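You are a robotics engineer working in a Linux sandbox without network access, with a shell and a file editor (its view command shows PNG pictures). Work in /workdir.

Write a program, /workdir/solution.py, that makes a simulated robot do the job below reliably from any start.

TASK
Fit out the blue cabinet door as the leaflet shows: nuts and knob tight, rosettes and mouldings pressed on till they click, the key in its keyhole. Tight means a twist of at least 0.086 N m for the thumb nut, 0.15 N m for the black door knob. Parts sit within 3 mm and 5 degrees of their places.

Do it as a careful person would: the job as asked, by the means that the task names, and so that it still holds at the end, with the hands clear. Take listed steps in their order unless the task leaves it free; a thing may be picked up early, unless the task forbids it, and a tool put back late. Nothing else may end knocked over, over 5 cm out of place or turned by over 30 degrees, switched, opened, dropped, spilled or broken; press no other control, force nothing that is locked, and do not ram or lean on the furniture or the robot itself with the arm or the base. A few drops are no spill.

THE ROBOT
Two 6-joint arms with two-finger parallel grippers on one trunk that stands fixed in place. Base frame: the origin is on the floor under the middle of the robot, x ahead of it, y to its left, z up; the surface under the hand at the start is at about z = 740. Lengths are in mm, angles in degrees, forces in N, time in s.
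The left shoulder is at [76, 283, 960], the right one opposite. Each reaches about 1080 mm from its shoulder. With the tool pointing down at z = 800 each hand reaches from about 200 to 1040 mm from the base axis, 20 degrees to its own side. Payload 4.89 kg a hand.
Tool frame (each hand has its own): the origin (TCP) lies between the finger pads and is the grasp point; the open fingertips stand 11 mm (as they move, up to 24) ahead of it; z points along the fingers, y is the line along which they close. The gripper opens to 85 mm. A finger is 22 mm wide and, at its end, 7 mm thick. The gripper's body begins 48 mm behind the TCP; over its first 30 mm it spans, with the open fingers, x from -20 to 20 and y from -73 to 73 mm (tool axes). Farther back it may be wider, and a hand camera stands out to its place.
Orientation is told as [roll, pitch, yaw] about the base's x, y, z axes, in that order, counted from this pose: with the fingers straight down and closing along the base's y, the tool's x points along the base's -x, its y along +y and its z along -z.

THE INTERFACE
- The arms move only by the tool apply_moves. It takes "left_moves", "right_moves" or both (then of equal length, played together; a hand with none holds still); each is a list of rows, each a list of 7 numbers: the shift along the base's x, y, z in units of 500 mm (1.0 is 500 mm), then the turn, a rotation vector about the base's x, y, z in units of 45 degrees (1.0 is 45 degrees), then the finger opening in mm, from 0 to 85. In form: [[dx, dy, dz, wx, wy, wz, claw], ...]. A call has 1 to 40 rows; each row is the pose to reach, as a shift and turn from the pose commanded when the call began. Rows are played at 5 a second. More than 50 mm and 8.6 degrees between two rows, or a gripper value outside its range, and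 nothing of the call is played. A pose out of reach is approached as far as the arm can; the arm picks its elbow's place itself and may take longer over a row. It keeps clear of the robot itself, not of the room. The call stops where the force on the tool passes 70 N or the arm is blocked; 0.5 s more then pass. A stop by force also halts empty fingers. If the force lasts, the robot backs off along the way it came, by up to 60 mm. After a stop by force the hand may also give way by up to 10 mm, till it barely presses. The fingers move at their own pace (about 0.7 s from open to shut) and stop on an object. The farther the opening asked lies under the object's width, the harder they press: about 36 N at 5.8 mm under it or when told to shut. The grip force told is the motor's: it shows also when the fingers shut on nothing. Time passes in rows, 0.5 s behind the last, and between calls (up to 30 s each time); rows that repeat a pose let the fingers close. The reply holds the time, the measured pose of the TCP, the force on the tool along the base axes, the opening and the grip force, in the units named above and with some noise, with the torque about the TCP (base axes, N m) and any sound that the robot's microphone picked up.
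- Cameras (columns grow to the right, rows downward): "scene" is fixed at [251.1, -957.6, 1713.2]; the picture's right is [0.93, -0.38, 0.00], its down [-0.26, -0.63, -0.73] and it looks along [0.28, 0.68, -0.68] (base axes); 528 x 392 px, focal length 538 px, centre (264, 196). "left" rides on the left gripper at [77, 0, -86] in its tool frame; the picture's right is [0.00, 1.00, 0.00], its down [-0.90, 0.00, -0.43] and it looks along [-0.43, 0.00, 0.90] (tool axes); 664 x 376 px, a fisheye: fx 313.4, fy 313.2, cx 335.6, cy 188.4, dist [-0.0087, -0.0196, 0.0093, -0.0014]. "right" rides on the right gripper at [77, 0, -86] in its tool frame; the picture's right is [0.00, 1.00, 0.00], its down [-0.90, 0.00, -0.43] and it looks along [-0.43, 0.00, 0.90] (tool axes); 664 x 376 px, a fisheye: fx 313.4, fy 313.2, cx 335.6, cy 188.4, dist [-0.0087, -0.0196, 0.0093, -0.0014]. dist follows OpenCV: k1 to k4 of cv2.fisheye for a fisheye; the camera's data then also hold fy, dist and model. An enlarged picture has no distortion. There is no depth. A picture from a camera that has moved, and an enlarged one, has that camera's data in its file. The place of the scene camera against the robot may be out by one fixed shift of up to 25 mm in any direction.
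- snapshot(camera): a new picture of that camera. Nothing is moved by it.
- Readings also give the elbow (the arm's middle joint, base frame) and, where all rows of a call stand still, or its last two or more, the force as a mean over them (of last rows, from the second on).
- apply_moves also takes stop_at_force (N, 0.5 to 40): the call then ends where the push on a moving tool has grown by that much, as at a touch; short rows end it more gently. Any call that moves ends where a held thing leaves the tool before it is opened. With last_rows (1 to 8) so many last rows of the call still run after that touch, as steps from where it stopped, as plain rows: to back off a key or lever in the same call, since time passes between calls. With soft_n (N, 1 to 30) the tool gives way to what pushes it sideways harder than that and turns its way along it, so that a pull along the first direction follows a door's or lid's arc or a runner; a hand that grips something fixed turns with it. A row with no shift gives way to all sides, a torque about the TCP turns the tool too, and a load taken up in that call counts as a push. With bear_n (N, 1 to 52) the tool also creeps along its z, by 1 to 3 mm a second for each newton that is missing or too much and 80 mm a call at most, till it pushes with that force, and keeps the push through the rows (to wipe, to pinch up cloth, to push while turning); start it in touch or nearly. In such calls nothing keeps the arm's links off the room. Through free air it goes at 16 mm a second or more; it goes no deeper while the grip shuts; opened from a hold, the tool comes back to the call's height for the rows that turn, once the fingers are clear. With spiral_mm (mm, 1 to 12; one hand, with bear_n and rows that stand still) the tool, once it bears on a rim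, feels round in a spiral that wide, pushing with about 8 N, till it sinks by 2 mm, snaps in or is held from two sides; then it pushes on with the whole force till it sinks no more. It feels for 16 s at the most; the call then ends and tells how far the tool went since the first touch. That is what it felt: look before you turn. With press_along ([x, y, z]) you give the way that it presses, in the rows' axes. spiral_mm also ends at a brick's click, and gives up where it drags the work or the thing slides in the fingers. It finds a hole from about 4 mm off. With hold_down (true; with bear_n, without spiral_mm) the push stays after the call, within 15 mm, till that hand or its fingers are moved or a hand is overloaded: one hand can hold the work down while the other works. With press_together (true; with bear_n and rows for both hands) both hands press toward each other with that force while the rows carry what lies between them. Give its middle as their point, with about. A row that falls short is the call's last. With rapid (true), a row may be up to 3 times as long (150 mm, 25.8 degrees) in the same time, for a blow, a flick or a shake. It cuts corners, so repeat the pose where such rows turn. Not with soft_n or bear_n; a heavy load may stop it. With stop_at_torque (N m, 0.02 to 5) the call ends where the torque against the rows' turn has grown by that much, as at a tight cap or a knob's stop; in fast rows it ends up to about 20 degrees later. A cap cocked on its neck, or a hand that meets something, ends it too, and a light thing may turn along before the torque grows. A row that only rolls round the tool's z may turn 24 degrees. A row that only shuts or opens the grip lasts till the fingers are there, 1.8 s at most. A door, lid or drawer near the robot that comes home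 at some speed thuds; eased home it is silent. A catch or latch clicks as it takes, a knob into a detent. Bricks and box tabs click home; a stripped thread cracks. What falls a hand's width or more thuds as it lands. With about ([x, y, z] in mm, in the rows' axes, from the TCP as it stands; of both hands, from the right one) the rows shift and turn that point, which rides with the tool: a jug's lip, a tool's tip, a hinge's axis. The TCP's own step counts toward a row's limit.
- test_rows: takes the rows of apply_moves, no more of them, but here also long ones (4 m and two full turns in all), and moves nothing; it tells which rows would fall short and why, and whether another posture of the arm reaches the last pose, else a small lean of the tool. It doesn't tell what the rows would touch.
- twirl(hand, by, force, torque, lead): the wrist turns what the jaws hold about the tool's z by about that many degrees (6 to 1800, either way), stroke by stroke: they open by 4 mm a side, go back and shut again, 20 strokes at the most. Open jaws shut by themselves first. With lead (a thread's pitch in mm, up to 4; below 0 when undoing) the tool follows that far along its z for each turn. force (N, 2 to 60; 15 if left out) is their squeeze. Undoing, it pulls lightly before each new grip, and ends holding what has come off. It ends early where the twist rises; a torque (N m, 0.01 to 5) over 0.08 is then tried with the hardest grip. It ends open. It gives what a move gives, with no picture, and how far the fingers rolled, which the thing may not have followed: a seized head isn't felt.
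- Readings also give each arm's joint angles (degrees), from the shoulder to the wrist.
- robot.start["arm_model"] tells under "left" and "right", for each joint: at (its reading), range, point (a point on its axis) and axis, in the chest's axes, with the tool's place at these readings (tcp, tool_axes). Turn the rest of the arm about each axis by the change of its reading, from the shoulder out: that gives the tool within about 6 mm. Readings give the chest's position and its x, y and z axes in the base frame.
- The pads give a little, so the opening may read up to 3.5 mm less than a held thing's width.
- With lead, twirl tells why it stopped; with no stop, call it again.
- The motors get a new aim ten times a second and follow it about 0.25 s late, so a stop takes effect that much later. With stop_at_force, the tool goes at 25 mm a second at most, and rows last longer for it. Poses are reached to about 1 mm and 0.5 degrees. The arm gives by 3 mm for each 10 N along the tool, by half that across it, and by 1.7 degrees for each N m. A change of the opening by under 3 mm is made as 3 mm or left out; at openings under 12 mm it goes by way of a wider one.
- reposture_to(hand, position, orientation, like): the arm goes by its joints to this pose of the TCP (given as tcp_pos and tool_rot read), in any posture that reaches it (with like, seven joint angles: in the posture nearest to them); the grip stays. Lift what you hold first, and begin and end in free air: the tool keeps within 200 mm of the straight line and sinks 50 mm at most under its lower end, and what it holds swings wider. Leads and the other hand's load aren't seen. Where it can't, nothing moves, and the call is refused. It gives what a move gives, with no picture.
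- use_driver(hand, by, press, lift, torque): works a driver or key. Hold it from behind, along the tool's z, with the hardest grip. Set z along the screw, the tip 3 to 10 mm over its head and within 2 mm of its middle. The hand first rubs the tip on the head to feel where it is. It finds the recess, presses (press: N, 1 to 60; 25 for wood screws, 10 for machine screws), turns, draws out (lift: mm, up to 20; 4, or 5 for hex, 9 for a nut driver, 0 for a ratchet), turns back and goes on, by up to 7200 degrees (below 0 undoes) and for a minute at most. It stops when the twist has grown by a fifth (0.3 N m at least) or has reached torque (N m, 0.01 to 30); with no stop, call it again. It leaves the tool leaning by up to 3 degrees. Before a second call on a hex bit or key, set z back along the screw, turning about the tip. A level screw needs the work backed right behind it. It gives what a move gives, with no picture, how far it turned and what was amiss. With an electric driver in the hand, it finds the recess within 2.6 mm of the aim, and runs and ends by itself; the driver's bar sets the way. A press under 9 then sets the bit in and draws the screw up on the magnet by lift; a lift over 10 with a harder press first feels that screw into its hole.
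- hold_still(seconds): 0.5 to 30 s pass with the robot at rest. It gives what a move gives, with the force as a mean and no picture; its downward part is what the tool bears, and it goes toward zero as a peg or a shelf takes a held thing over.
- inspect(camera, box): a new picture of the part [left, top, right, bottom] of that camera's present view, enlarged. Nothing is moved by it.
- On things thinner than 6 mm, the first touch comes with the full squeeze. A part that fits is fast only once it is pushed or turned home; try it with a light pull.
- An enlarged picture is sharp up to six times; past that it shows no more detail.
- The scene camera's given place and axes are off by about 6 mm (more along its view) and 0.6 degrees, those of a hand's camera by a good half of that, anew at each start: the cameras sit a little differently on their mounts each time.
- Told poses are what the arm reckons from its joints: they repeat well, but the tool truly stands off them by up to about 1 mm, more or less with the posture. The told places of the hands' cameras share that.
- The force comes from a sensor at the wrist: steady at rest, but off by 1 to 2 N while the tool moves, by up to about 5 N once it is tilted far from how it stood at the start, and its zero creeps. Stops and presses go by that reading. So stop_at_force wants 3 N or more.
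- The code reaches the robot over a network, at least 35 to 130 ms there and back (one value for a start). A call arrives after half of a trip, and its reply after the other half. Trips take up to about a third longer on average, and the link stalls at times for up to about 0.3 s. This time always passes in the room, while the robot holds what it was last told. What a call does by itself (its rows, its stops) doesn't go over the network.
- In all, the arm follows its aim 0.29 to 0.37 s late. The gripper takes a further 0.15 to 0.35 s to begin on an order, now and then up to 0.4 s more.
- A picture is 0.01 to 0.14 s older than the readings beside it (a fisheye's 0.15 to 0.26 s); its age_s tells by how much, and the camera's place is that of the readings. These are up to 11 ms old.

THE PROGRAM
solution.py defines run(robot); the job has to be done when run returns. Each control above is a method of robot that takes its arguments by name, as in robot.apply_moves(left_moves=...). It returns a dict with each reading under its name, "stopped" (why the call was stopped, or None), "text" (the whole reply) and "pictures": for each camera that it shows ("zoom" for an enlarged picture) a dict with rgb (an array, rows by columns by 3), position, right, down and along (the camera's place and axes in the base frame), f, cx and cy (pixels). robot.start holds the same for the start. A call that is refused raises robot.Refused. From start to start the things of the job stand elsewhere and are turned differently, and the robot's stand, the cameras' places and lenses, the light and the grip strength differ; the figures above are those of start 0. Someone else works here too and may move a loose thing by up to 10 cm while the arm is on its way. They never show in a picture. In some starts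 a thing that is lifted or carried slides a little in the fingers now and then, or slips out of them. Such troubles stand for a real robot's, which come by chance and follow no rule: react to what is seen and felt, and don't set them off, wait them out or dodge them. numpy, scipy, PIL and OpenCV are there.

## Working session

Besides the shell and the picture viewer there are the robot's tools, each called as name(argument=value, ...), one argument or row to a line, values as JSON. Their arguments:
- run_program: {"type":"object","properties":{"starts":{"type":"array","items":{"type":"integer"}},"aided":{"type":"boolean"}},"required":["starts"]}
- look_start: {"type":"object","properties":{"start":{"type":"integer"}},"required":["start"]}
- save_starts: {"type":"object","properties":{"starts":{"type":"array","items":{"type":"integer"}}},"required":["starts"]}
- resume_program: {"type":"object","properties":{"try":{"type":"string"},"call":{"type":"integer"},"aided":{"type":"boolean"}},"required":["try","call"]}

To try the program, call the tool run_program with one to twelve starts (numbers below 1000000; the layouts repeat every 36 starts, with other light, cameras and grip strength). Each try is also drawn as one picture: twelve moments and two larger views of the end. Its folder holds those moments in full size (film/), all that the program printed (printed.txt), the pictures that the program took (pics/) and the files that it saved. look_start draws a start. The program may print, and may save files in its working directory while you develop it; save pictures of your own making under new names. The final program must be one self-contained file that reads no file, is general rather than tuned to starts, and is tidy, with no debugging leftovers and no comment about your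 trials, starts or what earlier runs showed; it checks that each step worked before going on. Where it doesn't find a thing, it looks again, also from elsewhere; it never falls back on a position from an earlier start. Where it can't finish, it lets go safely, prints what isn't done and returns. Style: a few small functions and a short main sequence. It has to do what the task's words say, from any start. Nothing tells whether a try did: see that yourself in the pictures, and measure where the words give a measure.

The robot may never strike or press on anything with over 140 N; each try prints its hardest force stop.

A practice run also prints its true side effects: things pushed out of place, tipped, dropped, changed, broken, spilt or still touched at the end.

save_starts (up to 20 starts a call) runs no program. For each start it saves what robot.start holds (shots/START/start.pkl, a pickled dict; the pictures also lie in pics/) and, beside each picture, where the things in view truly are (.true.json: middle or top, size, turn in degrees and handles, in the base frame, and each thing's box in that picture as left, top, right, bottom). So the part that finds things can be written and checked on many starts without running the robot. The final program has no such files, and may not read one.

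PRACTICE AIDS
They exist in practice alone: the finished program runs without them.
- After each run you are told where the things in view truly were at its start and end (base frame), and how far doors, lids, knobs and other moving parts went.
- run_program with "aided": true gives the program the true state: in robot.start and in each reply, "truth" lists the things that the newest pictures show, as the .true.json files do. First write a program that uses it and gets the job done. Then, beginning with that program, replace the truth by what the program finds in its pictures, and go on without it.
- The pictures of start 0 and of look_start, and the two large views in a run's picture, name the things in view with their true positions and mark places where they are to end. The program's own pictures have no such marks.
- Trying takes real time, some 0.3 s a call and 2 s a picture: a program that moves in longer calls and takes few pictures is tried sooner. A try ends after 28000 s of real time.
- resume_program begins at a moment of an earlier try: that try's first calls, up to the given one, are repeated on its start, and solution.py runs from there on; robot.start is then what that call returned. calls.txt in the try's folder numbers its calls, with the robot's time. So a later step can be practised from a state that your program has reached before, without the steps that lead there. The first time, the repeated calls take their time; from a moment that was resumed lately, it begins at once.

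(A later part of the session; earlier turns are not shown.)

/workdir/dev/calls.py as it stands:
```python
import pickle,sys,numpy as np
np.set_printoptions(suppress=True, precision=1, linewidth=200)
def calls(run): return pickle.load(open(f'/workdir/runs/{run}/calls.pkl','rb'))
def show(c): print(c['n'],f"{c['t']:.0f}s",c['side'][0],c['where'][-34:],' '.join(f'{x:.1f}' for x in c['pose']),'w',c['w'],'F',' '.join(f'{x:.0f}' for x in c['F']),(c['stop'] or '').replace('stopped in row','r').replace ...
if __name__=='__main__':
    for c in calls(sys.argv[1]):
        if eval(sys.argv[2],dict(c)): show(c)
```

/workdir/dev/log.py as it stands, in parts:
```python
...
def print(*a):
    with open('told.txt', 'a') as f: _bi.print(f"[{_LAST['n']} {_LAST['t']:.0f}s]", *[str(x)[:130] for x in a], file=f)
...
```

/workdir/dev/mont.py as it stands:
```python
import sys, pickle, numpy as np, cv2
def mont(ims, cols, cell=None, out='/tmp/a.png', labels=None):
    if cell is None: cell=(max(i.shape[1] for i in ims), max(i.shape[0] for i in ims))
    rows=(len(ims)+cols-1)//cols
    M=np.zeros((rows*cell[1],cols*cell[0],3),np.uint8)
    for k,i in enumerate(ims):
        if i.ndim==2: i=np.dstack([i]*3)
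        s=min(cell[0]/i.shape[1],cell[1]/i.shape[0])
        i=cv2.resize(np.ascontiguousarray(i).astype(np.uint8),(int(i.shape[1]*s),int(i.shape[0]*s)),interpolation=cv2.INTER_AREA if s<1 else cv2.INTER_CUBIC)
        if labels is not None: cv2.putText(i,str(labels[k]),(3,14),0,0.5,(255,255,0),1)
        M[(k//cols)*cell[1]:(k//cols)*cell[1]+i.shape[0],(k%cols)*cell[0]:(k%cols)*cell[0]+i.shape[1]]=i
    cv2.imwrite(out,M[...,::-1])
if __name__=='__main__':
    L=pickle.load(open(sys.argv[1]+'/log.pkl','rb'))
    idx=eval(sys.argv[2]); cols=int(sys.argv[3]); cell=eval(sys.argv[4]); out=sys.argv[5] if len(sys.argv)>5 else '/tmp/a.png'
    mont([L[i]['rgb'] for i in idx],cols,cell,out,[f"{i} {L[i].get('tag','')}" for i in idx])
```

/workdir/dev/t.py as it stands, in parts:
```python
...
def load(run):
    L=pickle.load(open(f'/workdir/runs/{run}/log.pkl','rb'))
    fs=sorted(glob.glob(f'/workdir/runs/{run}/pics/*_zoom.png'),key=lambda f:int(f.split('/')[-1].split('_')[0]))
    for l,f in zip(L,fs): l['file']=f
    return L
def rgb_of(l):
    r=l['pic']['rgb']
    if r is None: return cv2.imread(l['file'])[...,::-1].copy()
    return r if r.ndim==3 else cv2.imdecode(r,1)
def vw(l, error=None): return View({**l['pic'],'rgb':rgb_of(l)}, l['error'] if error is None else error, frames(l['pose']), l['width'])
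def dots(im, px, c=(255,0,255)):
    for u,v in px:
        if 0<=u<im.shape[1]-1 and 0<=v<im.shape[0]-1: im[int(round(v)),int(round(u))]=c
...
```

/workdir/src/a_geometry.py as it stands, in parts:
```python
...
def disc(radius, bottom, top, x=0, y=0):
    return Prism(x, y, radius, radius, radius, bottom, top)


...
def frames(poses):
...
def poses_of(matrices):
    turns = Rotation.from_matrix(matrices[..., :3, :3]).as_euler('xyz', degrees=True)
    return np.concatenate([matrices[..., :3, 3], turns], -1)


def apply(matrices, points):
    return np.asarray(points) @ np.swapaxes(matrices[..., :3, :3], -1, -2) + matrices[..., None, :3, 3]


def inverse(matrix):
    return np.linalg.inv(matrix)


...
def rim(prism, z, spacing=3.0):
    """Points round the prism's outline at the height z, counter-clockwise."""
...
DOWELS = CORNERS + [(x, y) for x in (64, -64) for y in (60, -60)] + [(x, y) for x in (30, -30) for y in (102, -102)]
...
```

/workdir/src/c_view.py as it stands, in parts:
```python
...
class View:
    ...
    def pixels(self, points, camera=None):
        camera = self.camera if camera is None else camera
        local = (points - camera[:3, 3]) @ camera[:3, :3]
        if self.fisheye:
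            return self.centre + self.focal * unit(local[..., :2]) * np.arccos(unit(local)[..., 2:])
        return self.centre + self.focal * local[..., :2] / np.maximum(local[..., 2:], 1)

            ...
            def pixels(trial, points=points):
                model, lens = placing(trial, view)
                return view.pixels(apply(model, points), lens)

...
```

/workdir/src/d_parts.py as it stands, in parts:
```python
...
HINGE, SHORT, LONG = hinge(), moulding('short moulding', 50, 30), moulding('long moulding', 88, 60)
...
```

```bash
cd /workdir; diff <(sed -n '/^def pinches/,$p' bak/src2/f_anyhow.py) <(sed -n '/^def pinches/,$p' src/f_anyhow.py); diff <(sed -n '/def direct/,/def awkward/p' bak/src2/g_bench.py) <(sed -n '/def direct/,/def awkward/p' src/g_bench.py); diff <(sed -n '/^def contact/,/^def pinches/p' bak/src2/f_anyhow.py) <(sed -n '/^def contact/,/^def pinches/p' src/f_anyhow.py); grep -n "Seat(KEY" bak/src2/*; sed -n '/^def key/,/^def turned/p' bak/src2/d_parts.py; head -40 runs/031_start46/told.txt
```

```text
4c4
<     skin = apply(part.place, skin[skin[:, 2] > 34] if part.kind is KEY else skin)  # a key is taken by its bow
---
>     skin = apply(part.place, skin[np.abs(skin[:, 2] - 23) > 11] if part.kind is KEY else skin)  # not by a key's shaft
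9,10c9,10
<         alongs = np.linspace(level[:, 0].min(), level[:, 0].max(), 11 + 4 * int(np.ptp(level[:, 0]) / 45))
<         for along, height in itertools.product(alongs, np.arange(1, level[:, 2].max() - 2.5, 3.5)):
---
>         alongs = np.linspace(level[:, 0].min(), level[:, 0].max(), int(np.clip(np.ptp(level[:, 0]) / 2.2, 11, 27)))
>         for along, height in itertools.product(alongs, np.arange(0.5, level[:, 2].max() - 2.5, 3.5)):
19c19,20
<     return [grips[index] for index in RANDOM.permutation(len(grips))[:1500]]
---
>     usual = part.kind.grips(LEANS) if part.upright else []
>     return [each[index] for each in (usual, grips) for index in RANDOM.permutation(len(each))[:1500]]
4c4
<         takes = self.takes(part, kind.grips((0,) if kind in THREADS or kind in PUSHES else (0, -15, -28, 15, 28)))
---
>         takes = self.takes(part, kind.grips((0,) if kind in THREADS or kind in PUSHES else LEANS))
bak/src2/d_parts.py:225:    + [Seat(KEY, frame(*KEYHOLE, -16, -90), 17, 0)]
[84 127s] survey hi0.87 hi0.85 th1.01 th1.00 th0.98 th0.95 ba0.91 kn0.98 pa1.02 ro1.03 ro1.03 ro0.95 ro0.90 sh1.04 sh1.02 lo1.03 lo1.03 ke0.74 | 
[94 151s] the right arm was stopped in row 4 (right hand): the held thing left the tool; the commanded pose is now the measured one
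[94 151s] search short moulding
[119 202s] examine short moulding [642.   8. 747.] (array([641.7,   7.8, 746.7]), 'tilt 0 q 0.53')
[130 232s] put_down short moulding
[150 266s] examine short moulding [420. -40. 747.] (array([419.8, -39.2, 746.7]), 'tilt 0 q 0.71')
[201 360s] INJECTED drop of thumb nut at [665. 178. 858.]
[201 360s] search thumb nut
[227 411s] examine thumb nut [613. 233. 749.] (array([612.8, 232.7, 748.5]), 'tilt 0 q 0.69')
[265 635s] INJECTED drop of thumb nut at [717.  74. 858.]
[265 635s] search thumb nut
[303 719s] examine thumb nut [603.  77. 750.] (array([603. ,  76.9, 749.2]), 'tilt 88 q 0.61')
[313 744s] the right arm was stopped in row 4 (right hand): the held thing left the tool; the commanded pose is now the measured one
[313 744s] search thumb nut
[340 798s] examine thumb nut [612.  71. 752.] (array([611.7,  70.3, 751.5]), 'tilt 147 q 0.57')
[350 823s] put_down thumb nut
[371 860s] examine thumb nut [394.  61. 749.] (array([393.2,  61.4, 749.1]), 'tilt 90 q 0.66')
[380 880s] put_down thumb nut
[401 913s] examine thumb nut [370. 110. 749.] (array([371.3, 111.2, 748.5]), 'tilt 0 q 0.71')
[724 2128s] examine key [700. 374. 779.] (array([700.4, 376. , 780. ]), 'tilt 5 q 0.47')
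[737 2160s] INJECTED drop of key at [621. 182. 890.]
[737 2160s] search key
[762 2217s] examine key [613. 222. 744.] (array([612.7, 221.9, 744.1]), 'tilt 90 q 0.56')
[772 2246s] put_down key
[773 2249s] the right arm was stopped in row 12 (right hand): the held thing left the tool; the commanded pose is now the measured one
[773 2249s] search key
[800 2307s] examine key [431.  96. 743.] (array([431. ,  96.5, 744.2]), 'tilt 90 q 0.61')
[809 2329s] put_down key
[829 2364s] examine key [420.  35. 744.] (array([420.1,  35.9, 744.2]), 'tilt 90 q 0.63')
[839 2390s] put_down key
[858 2418s] examine key [445.  10. 744.] (array([445.6,  10.6, 744.2]), 'tilt 90 q 0.62')
[868 2443s] put_down key
[888 2476s] examine key [420.  60. 744.] (array([419.3,  60.6, 744.2]), 'tilt 90 q 0.58')
[898 2502s] put_down key
[917 2530s] examine key [420. -40. 744.] (array([420.3, -39.5, 744.2]), 'tilt 90 q 0.59')
[927 2556s] put_down key
[946 2584s] examine key [420.  10. 744.] (array([419.9,  10.4, 744.2]), 'tilt 90 q 0.60')
[957 2611s] put_down key
[977 2641s] examine key [420. -40. 744.] (array([419.5, -40.1, 744.1]), 'tilt 90 q 0.60')
[988 2667s] put_down key
```

```bash
cd /workdir/dev; export OMP_NUM_THREADS=1; cat > e1.py <<'EOF'
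from t import *
from calls import calls
L=load('031_start81'); C={c['n']:c for c in calls('031_start81')}
ims=[]
for l in L:
    if l['n'] in (798,808,818,828):
        v=vw(l); im=rgb_of(l)
        if l['plan']:
            k,p,g,goal=l['plan']
            pl=p if l['n'] in (798,818) else frames(l['pose'])@inverse(g)
            dots(im,v.pixels(apply(pl,LONG.rims[0])))
        for d in DOWELS: dots(im,v.pixels(apply(l['door'],rim(disc(2.5,0,8,*d),8))),(0,255,0))
        ims.append(im); print(l['n'],l['tag'],im.shape,poses_of(p),poses_of(g),poses_of(goal))
mont(ims,2,(760,760))
for n in range(811,817): print(C[n]['opts'],C[n]['M'],C[n]['extra'])
EOF
python e1.py; cat ../runs/031_start81/told.txt | head -60 | cut -c1-170; ls ../runs/031_start81/film
```

```text
798 fit/<genexpr>/advance/aim (664, 664, 3) [ 833.9 -317.4  740.     0.     0.    -2.1] [ 0.  0. 26.  0.  0.  0.] [733.2 -39.9 772.    0.    0.  -89.9]
808 fit/<genexpr>/advance/install/line_up (664, 664, 3) [ 834.1 -317.2  740.     0.     0.    -2.1] [ 0.2  0.  26.2  0.   0.   0. ] [733.2 -39.9 772.    0.    0.  -89.9]
818 fit/<genexpr>/advance/aim (664, 664, 3) [ 453.3 -351.5  740.     0.     0.   111.2] [ 54.   0.  26.   0.   0. 180.] [605.2 -40.1 772.    0.    0.   90.1]
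828 fit/<genexpr>/advance/install/line_up (664, 664, 3) [ 453.6 -351.   740.     0.     0.   111.1] [ 53.7   0.   25.6   0.    0.  180. ] [605.2 -40.1 772.    0.    0.   90.1]
{'stop_at_force': 3} [0.01, 0.03, 0.03] []
{'bear_n': 7, 'press_along': [0, 0, -1], 'spiral_mm': 4} [-0.18, -0.02, -0.9] ['the right tool went since the first touch: [-0.5, 0.8, -1.2]']
{'bear_n': 35} [-0.09, 0.15, -0.81] ['heard: snap']
{} [-0.06, 0.05, 0.04] []
{} [0.02, 0.04, 0.04] ['heard: pop']
{} [-0.03, 0.04, 0.02] []
[84 127s] survey hi0.93 hi0.93 th1.03 th1.03 th1.03 th0.99 ba1.02 kn0.99 pa1.02 ro0.96 ro0.94 ro0.94 ro0.90 sh1.01 sh0.97 lo1.02 lo1.02 ke0.68 | 
[94 152s] put_down rosette
[114 184s] examine rosette [470. -41. 747.] (array([470.3, -40. , 747.2]), 'tilt 0 q 0.79')
[128 214s] INJECTED drop of hinge at [737. 179. 856.]
[128 214s] search hinge
[153 265s] examine hinge [785. 176. 744.] (array([785. , 175.8, 743.2]), 'tilt 0 q 0.58')
[186 322s] examine hinge [770. 302. 743.] (array([770. , 302.3, 745.8]), 'tilt 167 q 0.60')
[195 344s] put_down hinge
[215 378s] examine hinge [420.   9. 743.] (array([415.4,  15.4, 743.2]), 'tilt 0 q 0.55')
[295 843s] the thumb nut is not in the fingers as it should be
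[297 846s] search thumb nut
[322 890s] examine thumb nut [922. 258. 750.] (array([922.3, 258. , 748.5]), 'tilt 0 q 0.69')
[334 916s] INJECTED drop of thumb nut at [870. 138. 858.]
[334 916s] search thumb nut
[359 963s] examine thumb nut [907. 219. 749.] (array([907.4, 219.3, 748.5]), 'tilt 0 q 0.70')
[398 1203s] put_down thumb nut
[419 1236s] examine thumb nut [470. -91. 749.] (array([469.1, -90. , 748.5]), 'tilt 0 q 0.69')
[432 1262s] INJECTED drop of thumb nut at [ 597. -115.  857.]
[432 1262s] search thumb nut
[457 1311s] examine thumb nut [519. -99. 750.] (array([518.8, -98.9, 748.5]), 'tilt 0 q 0.69')
[512 1584s] put_down knob
[533 1619s] examine knob [495. -91. 755.] (array([494.7, -89.9, 755.5]), 'tilt 0 q 0.71')
[574 1869s] INJECTED drop of panel at [ 663. -124.  857.]
[574 1869s] search panel
[626 2001s] examine panel [ 658. -227.  774.] (array([ 658.9, -227.2,  774.6]), 'tilt 19 q 0.66')
[635 2031s] put_down panel
[655 2062s] examine panel [ 419. -141.  742.] (array([ 418.3, -140.8,  742.5]), 'tilt 0 q 0.57')
[853 2440s] examine key [831. 284. 779.] (array([831.2, 284.8, 779.8]), 'tilt 5 q 0.51')
[866 2467s] INJECTED drop of key at [738. 144. 891.]
[866 2467s] search key
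[891 2517s] examine key [749. 200. 744.] (array([749.1, 200.5, 744.1]), 'tilt 90 q 0.64')
[901 2541s] put_down key
[921 2573s] examine key [470. -91. 744.] (array([468.5, -90.1, 744.2]), 'tilt 90 q 0.60')
[931 2598s] put_down key
[950 2626s] examine key [495. -91. 744.] (array([494.2, -90.5, 744.2]), 'tilt 90 q 0.63')
[961 2653s] put_down key
[981 2684s] examine key [495. -41. 744.] (array([494.3, -39.6, 744.1]), 'tilt 90 q 0.62')
[992 2711s] put_down key
[1012 2742s] examine key [495. -16. 744.] (array([494.9, -14.9, 744.1]), 'tilt 90 q 0.61')
[1022 2767s] put_down key
[1041 2794s] examine key [470. -41. 744.] (array([469.4, -40.1, 744.2]), 'tilt 90 q 0.59')
[1051 2819s] put_down key
[1070 2846s] examine key [470. -66. 744.] (array([468.8, -64.7, 744.2]), 'tilt 90 q 0.62')
[1080 2869s] put_down key
[1099 2898s] examine key [470. -16. 744.] (array([469.8, -15.6, 744.1]), 'tilt 90 q 0.59')
[1109 2921s] put_down key
[1128 2949s] examine key [470. -41. 744.] (array([469.7, -39.9, 744.1]), 'tilt 90 q 0.65')
[1139 2975s] put_down key
[1159 3005s] examine key [470. -16. 744.] (array([469.6, -15. , 744.1]), 'tilt 90 q 0.63')
[1169 3028s] put_down key
[1188 3056s] examine key [470. -91. 744.] (array([468.9, -90.3, 744.1]), 'tilt 90 q 0.65')
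[1198 3081s] put_down key
[1217 3109s] examine key [420. -41. 744.] (array([419.6, -40.5, 744.1]), 'tilt 90 q 0.63')
[1228 3135s] put_down key
[1248 3167s] examine key [495. -91. 744.] (array([494.8, -90.2, 744.1]), 'tilt 91 q 0.63')
[1258 3190s] put_down key
[1277 3218s] examine key [445. -16. 744.] (array([444.7, -15.3, 744.1]), 'tilt 90 q 0.65')
[1288 3245s] put_down key
[1308 3275s] examine key [470. -16. 744.] (array([469.1, -15.1, 744.2]), 'tilt 90 q 0.63')
[1318 3299s] put_down key
00_0s.png
01_47s.png
02_136s.png
03_219s.png
04_501s.png
05_924s.png
06_1325s.png
07_1722s.png
08_2393s.png
09_2959s.png
10_3837s.png
11_4125s.png
```

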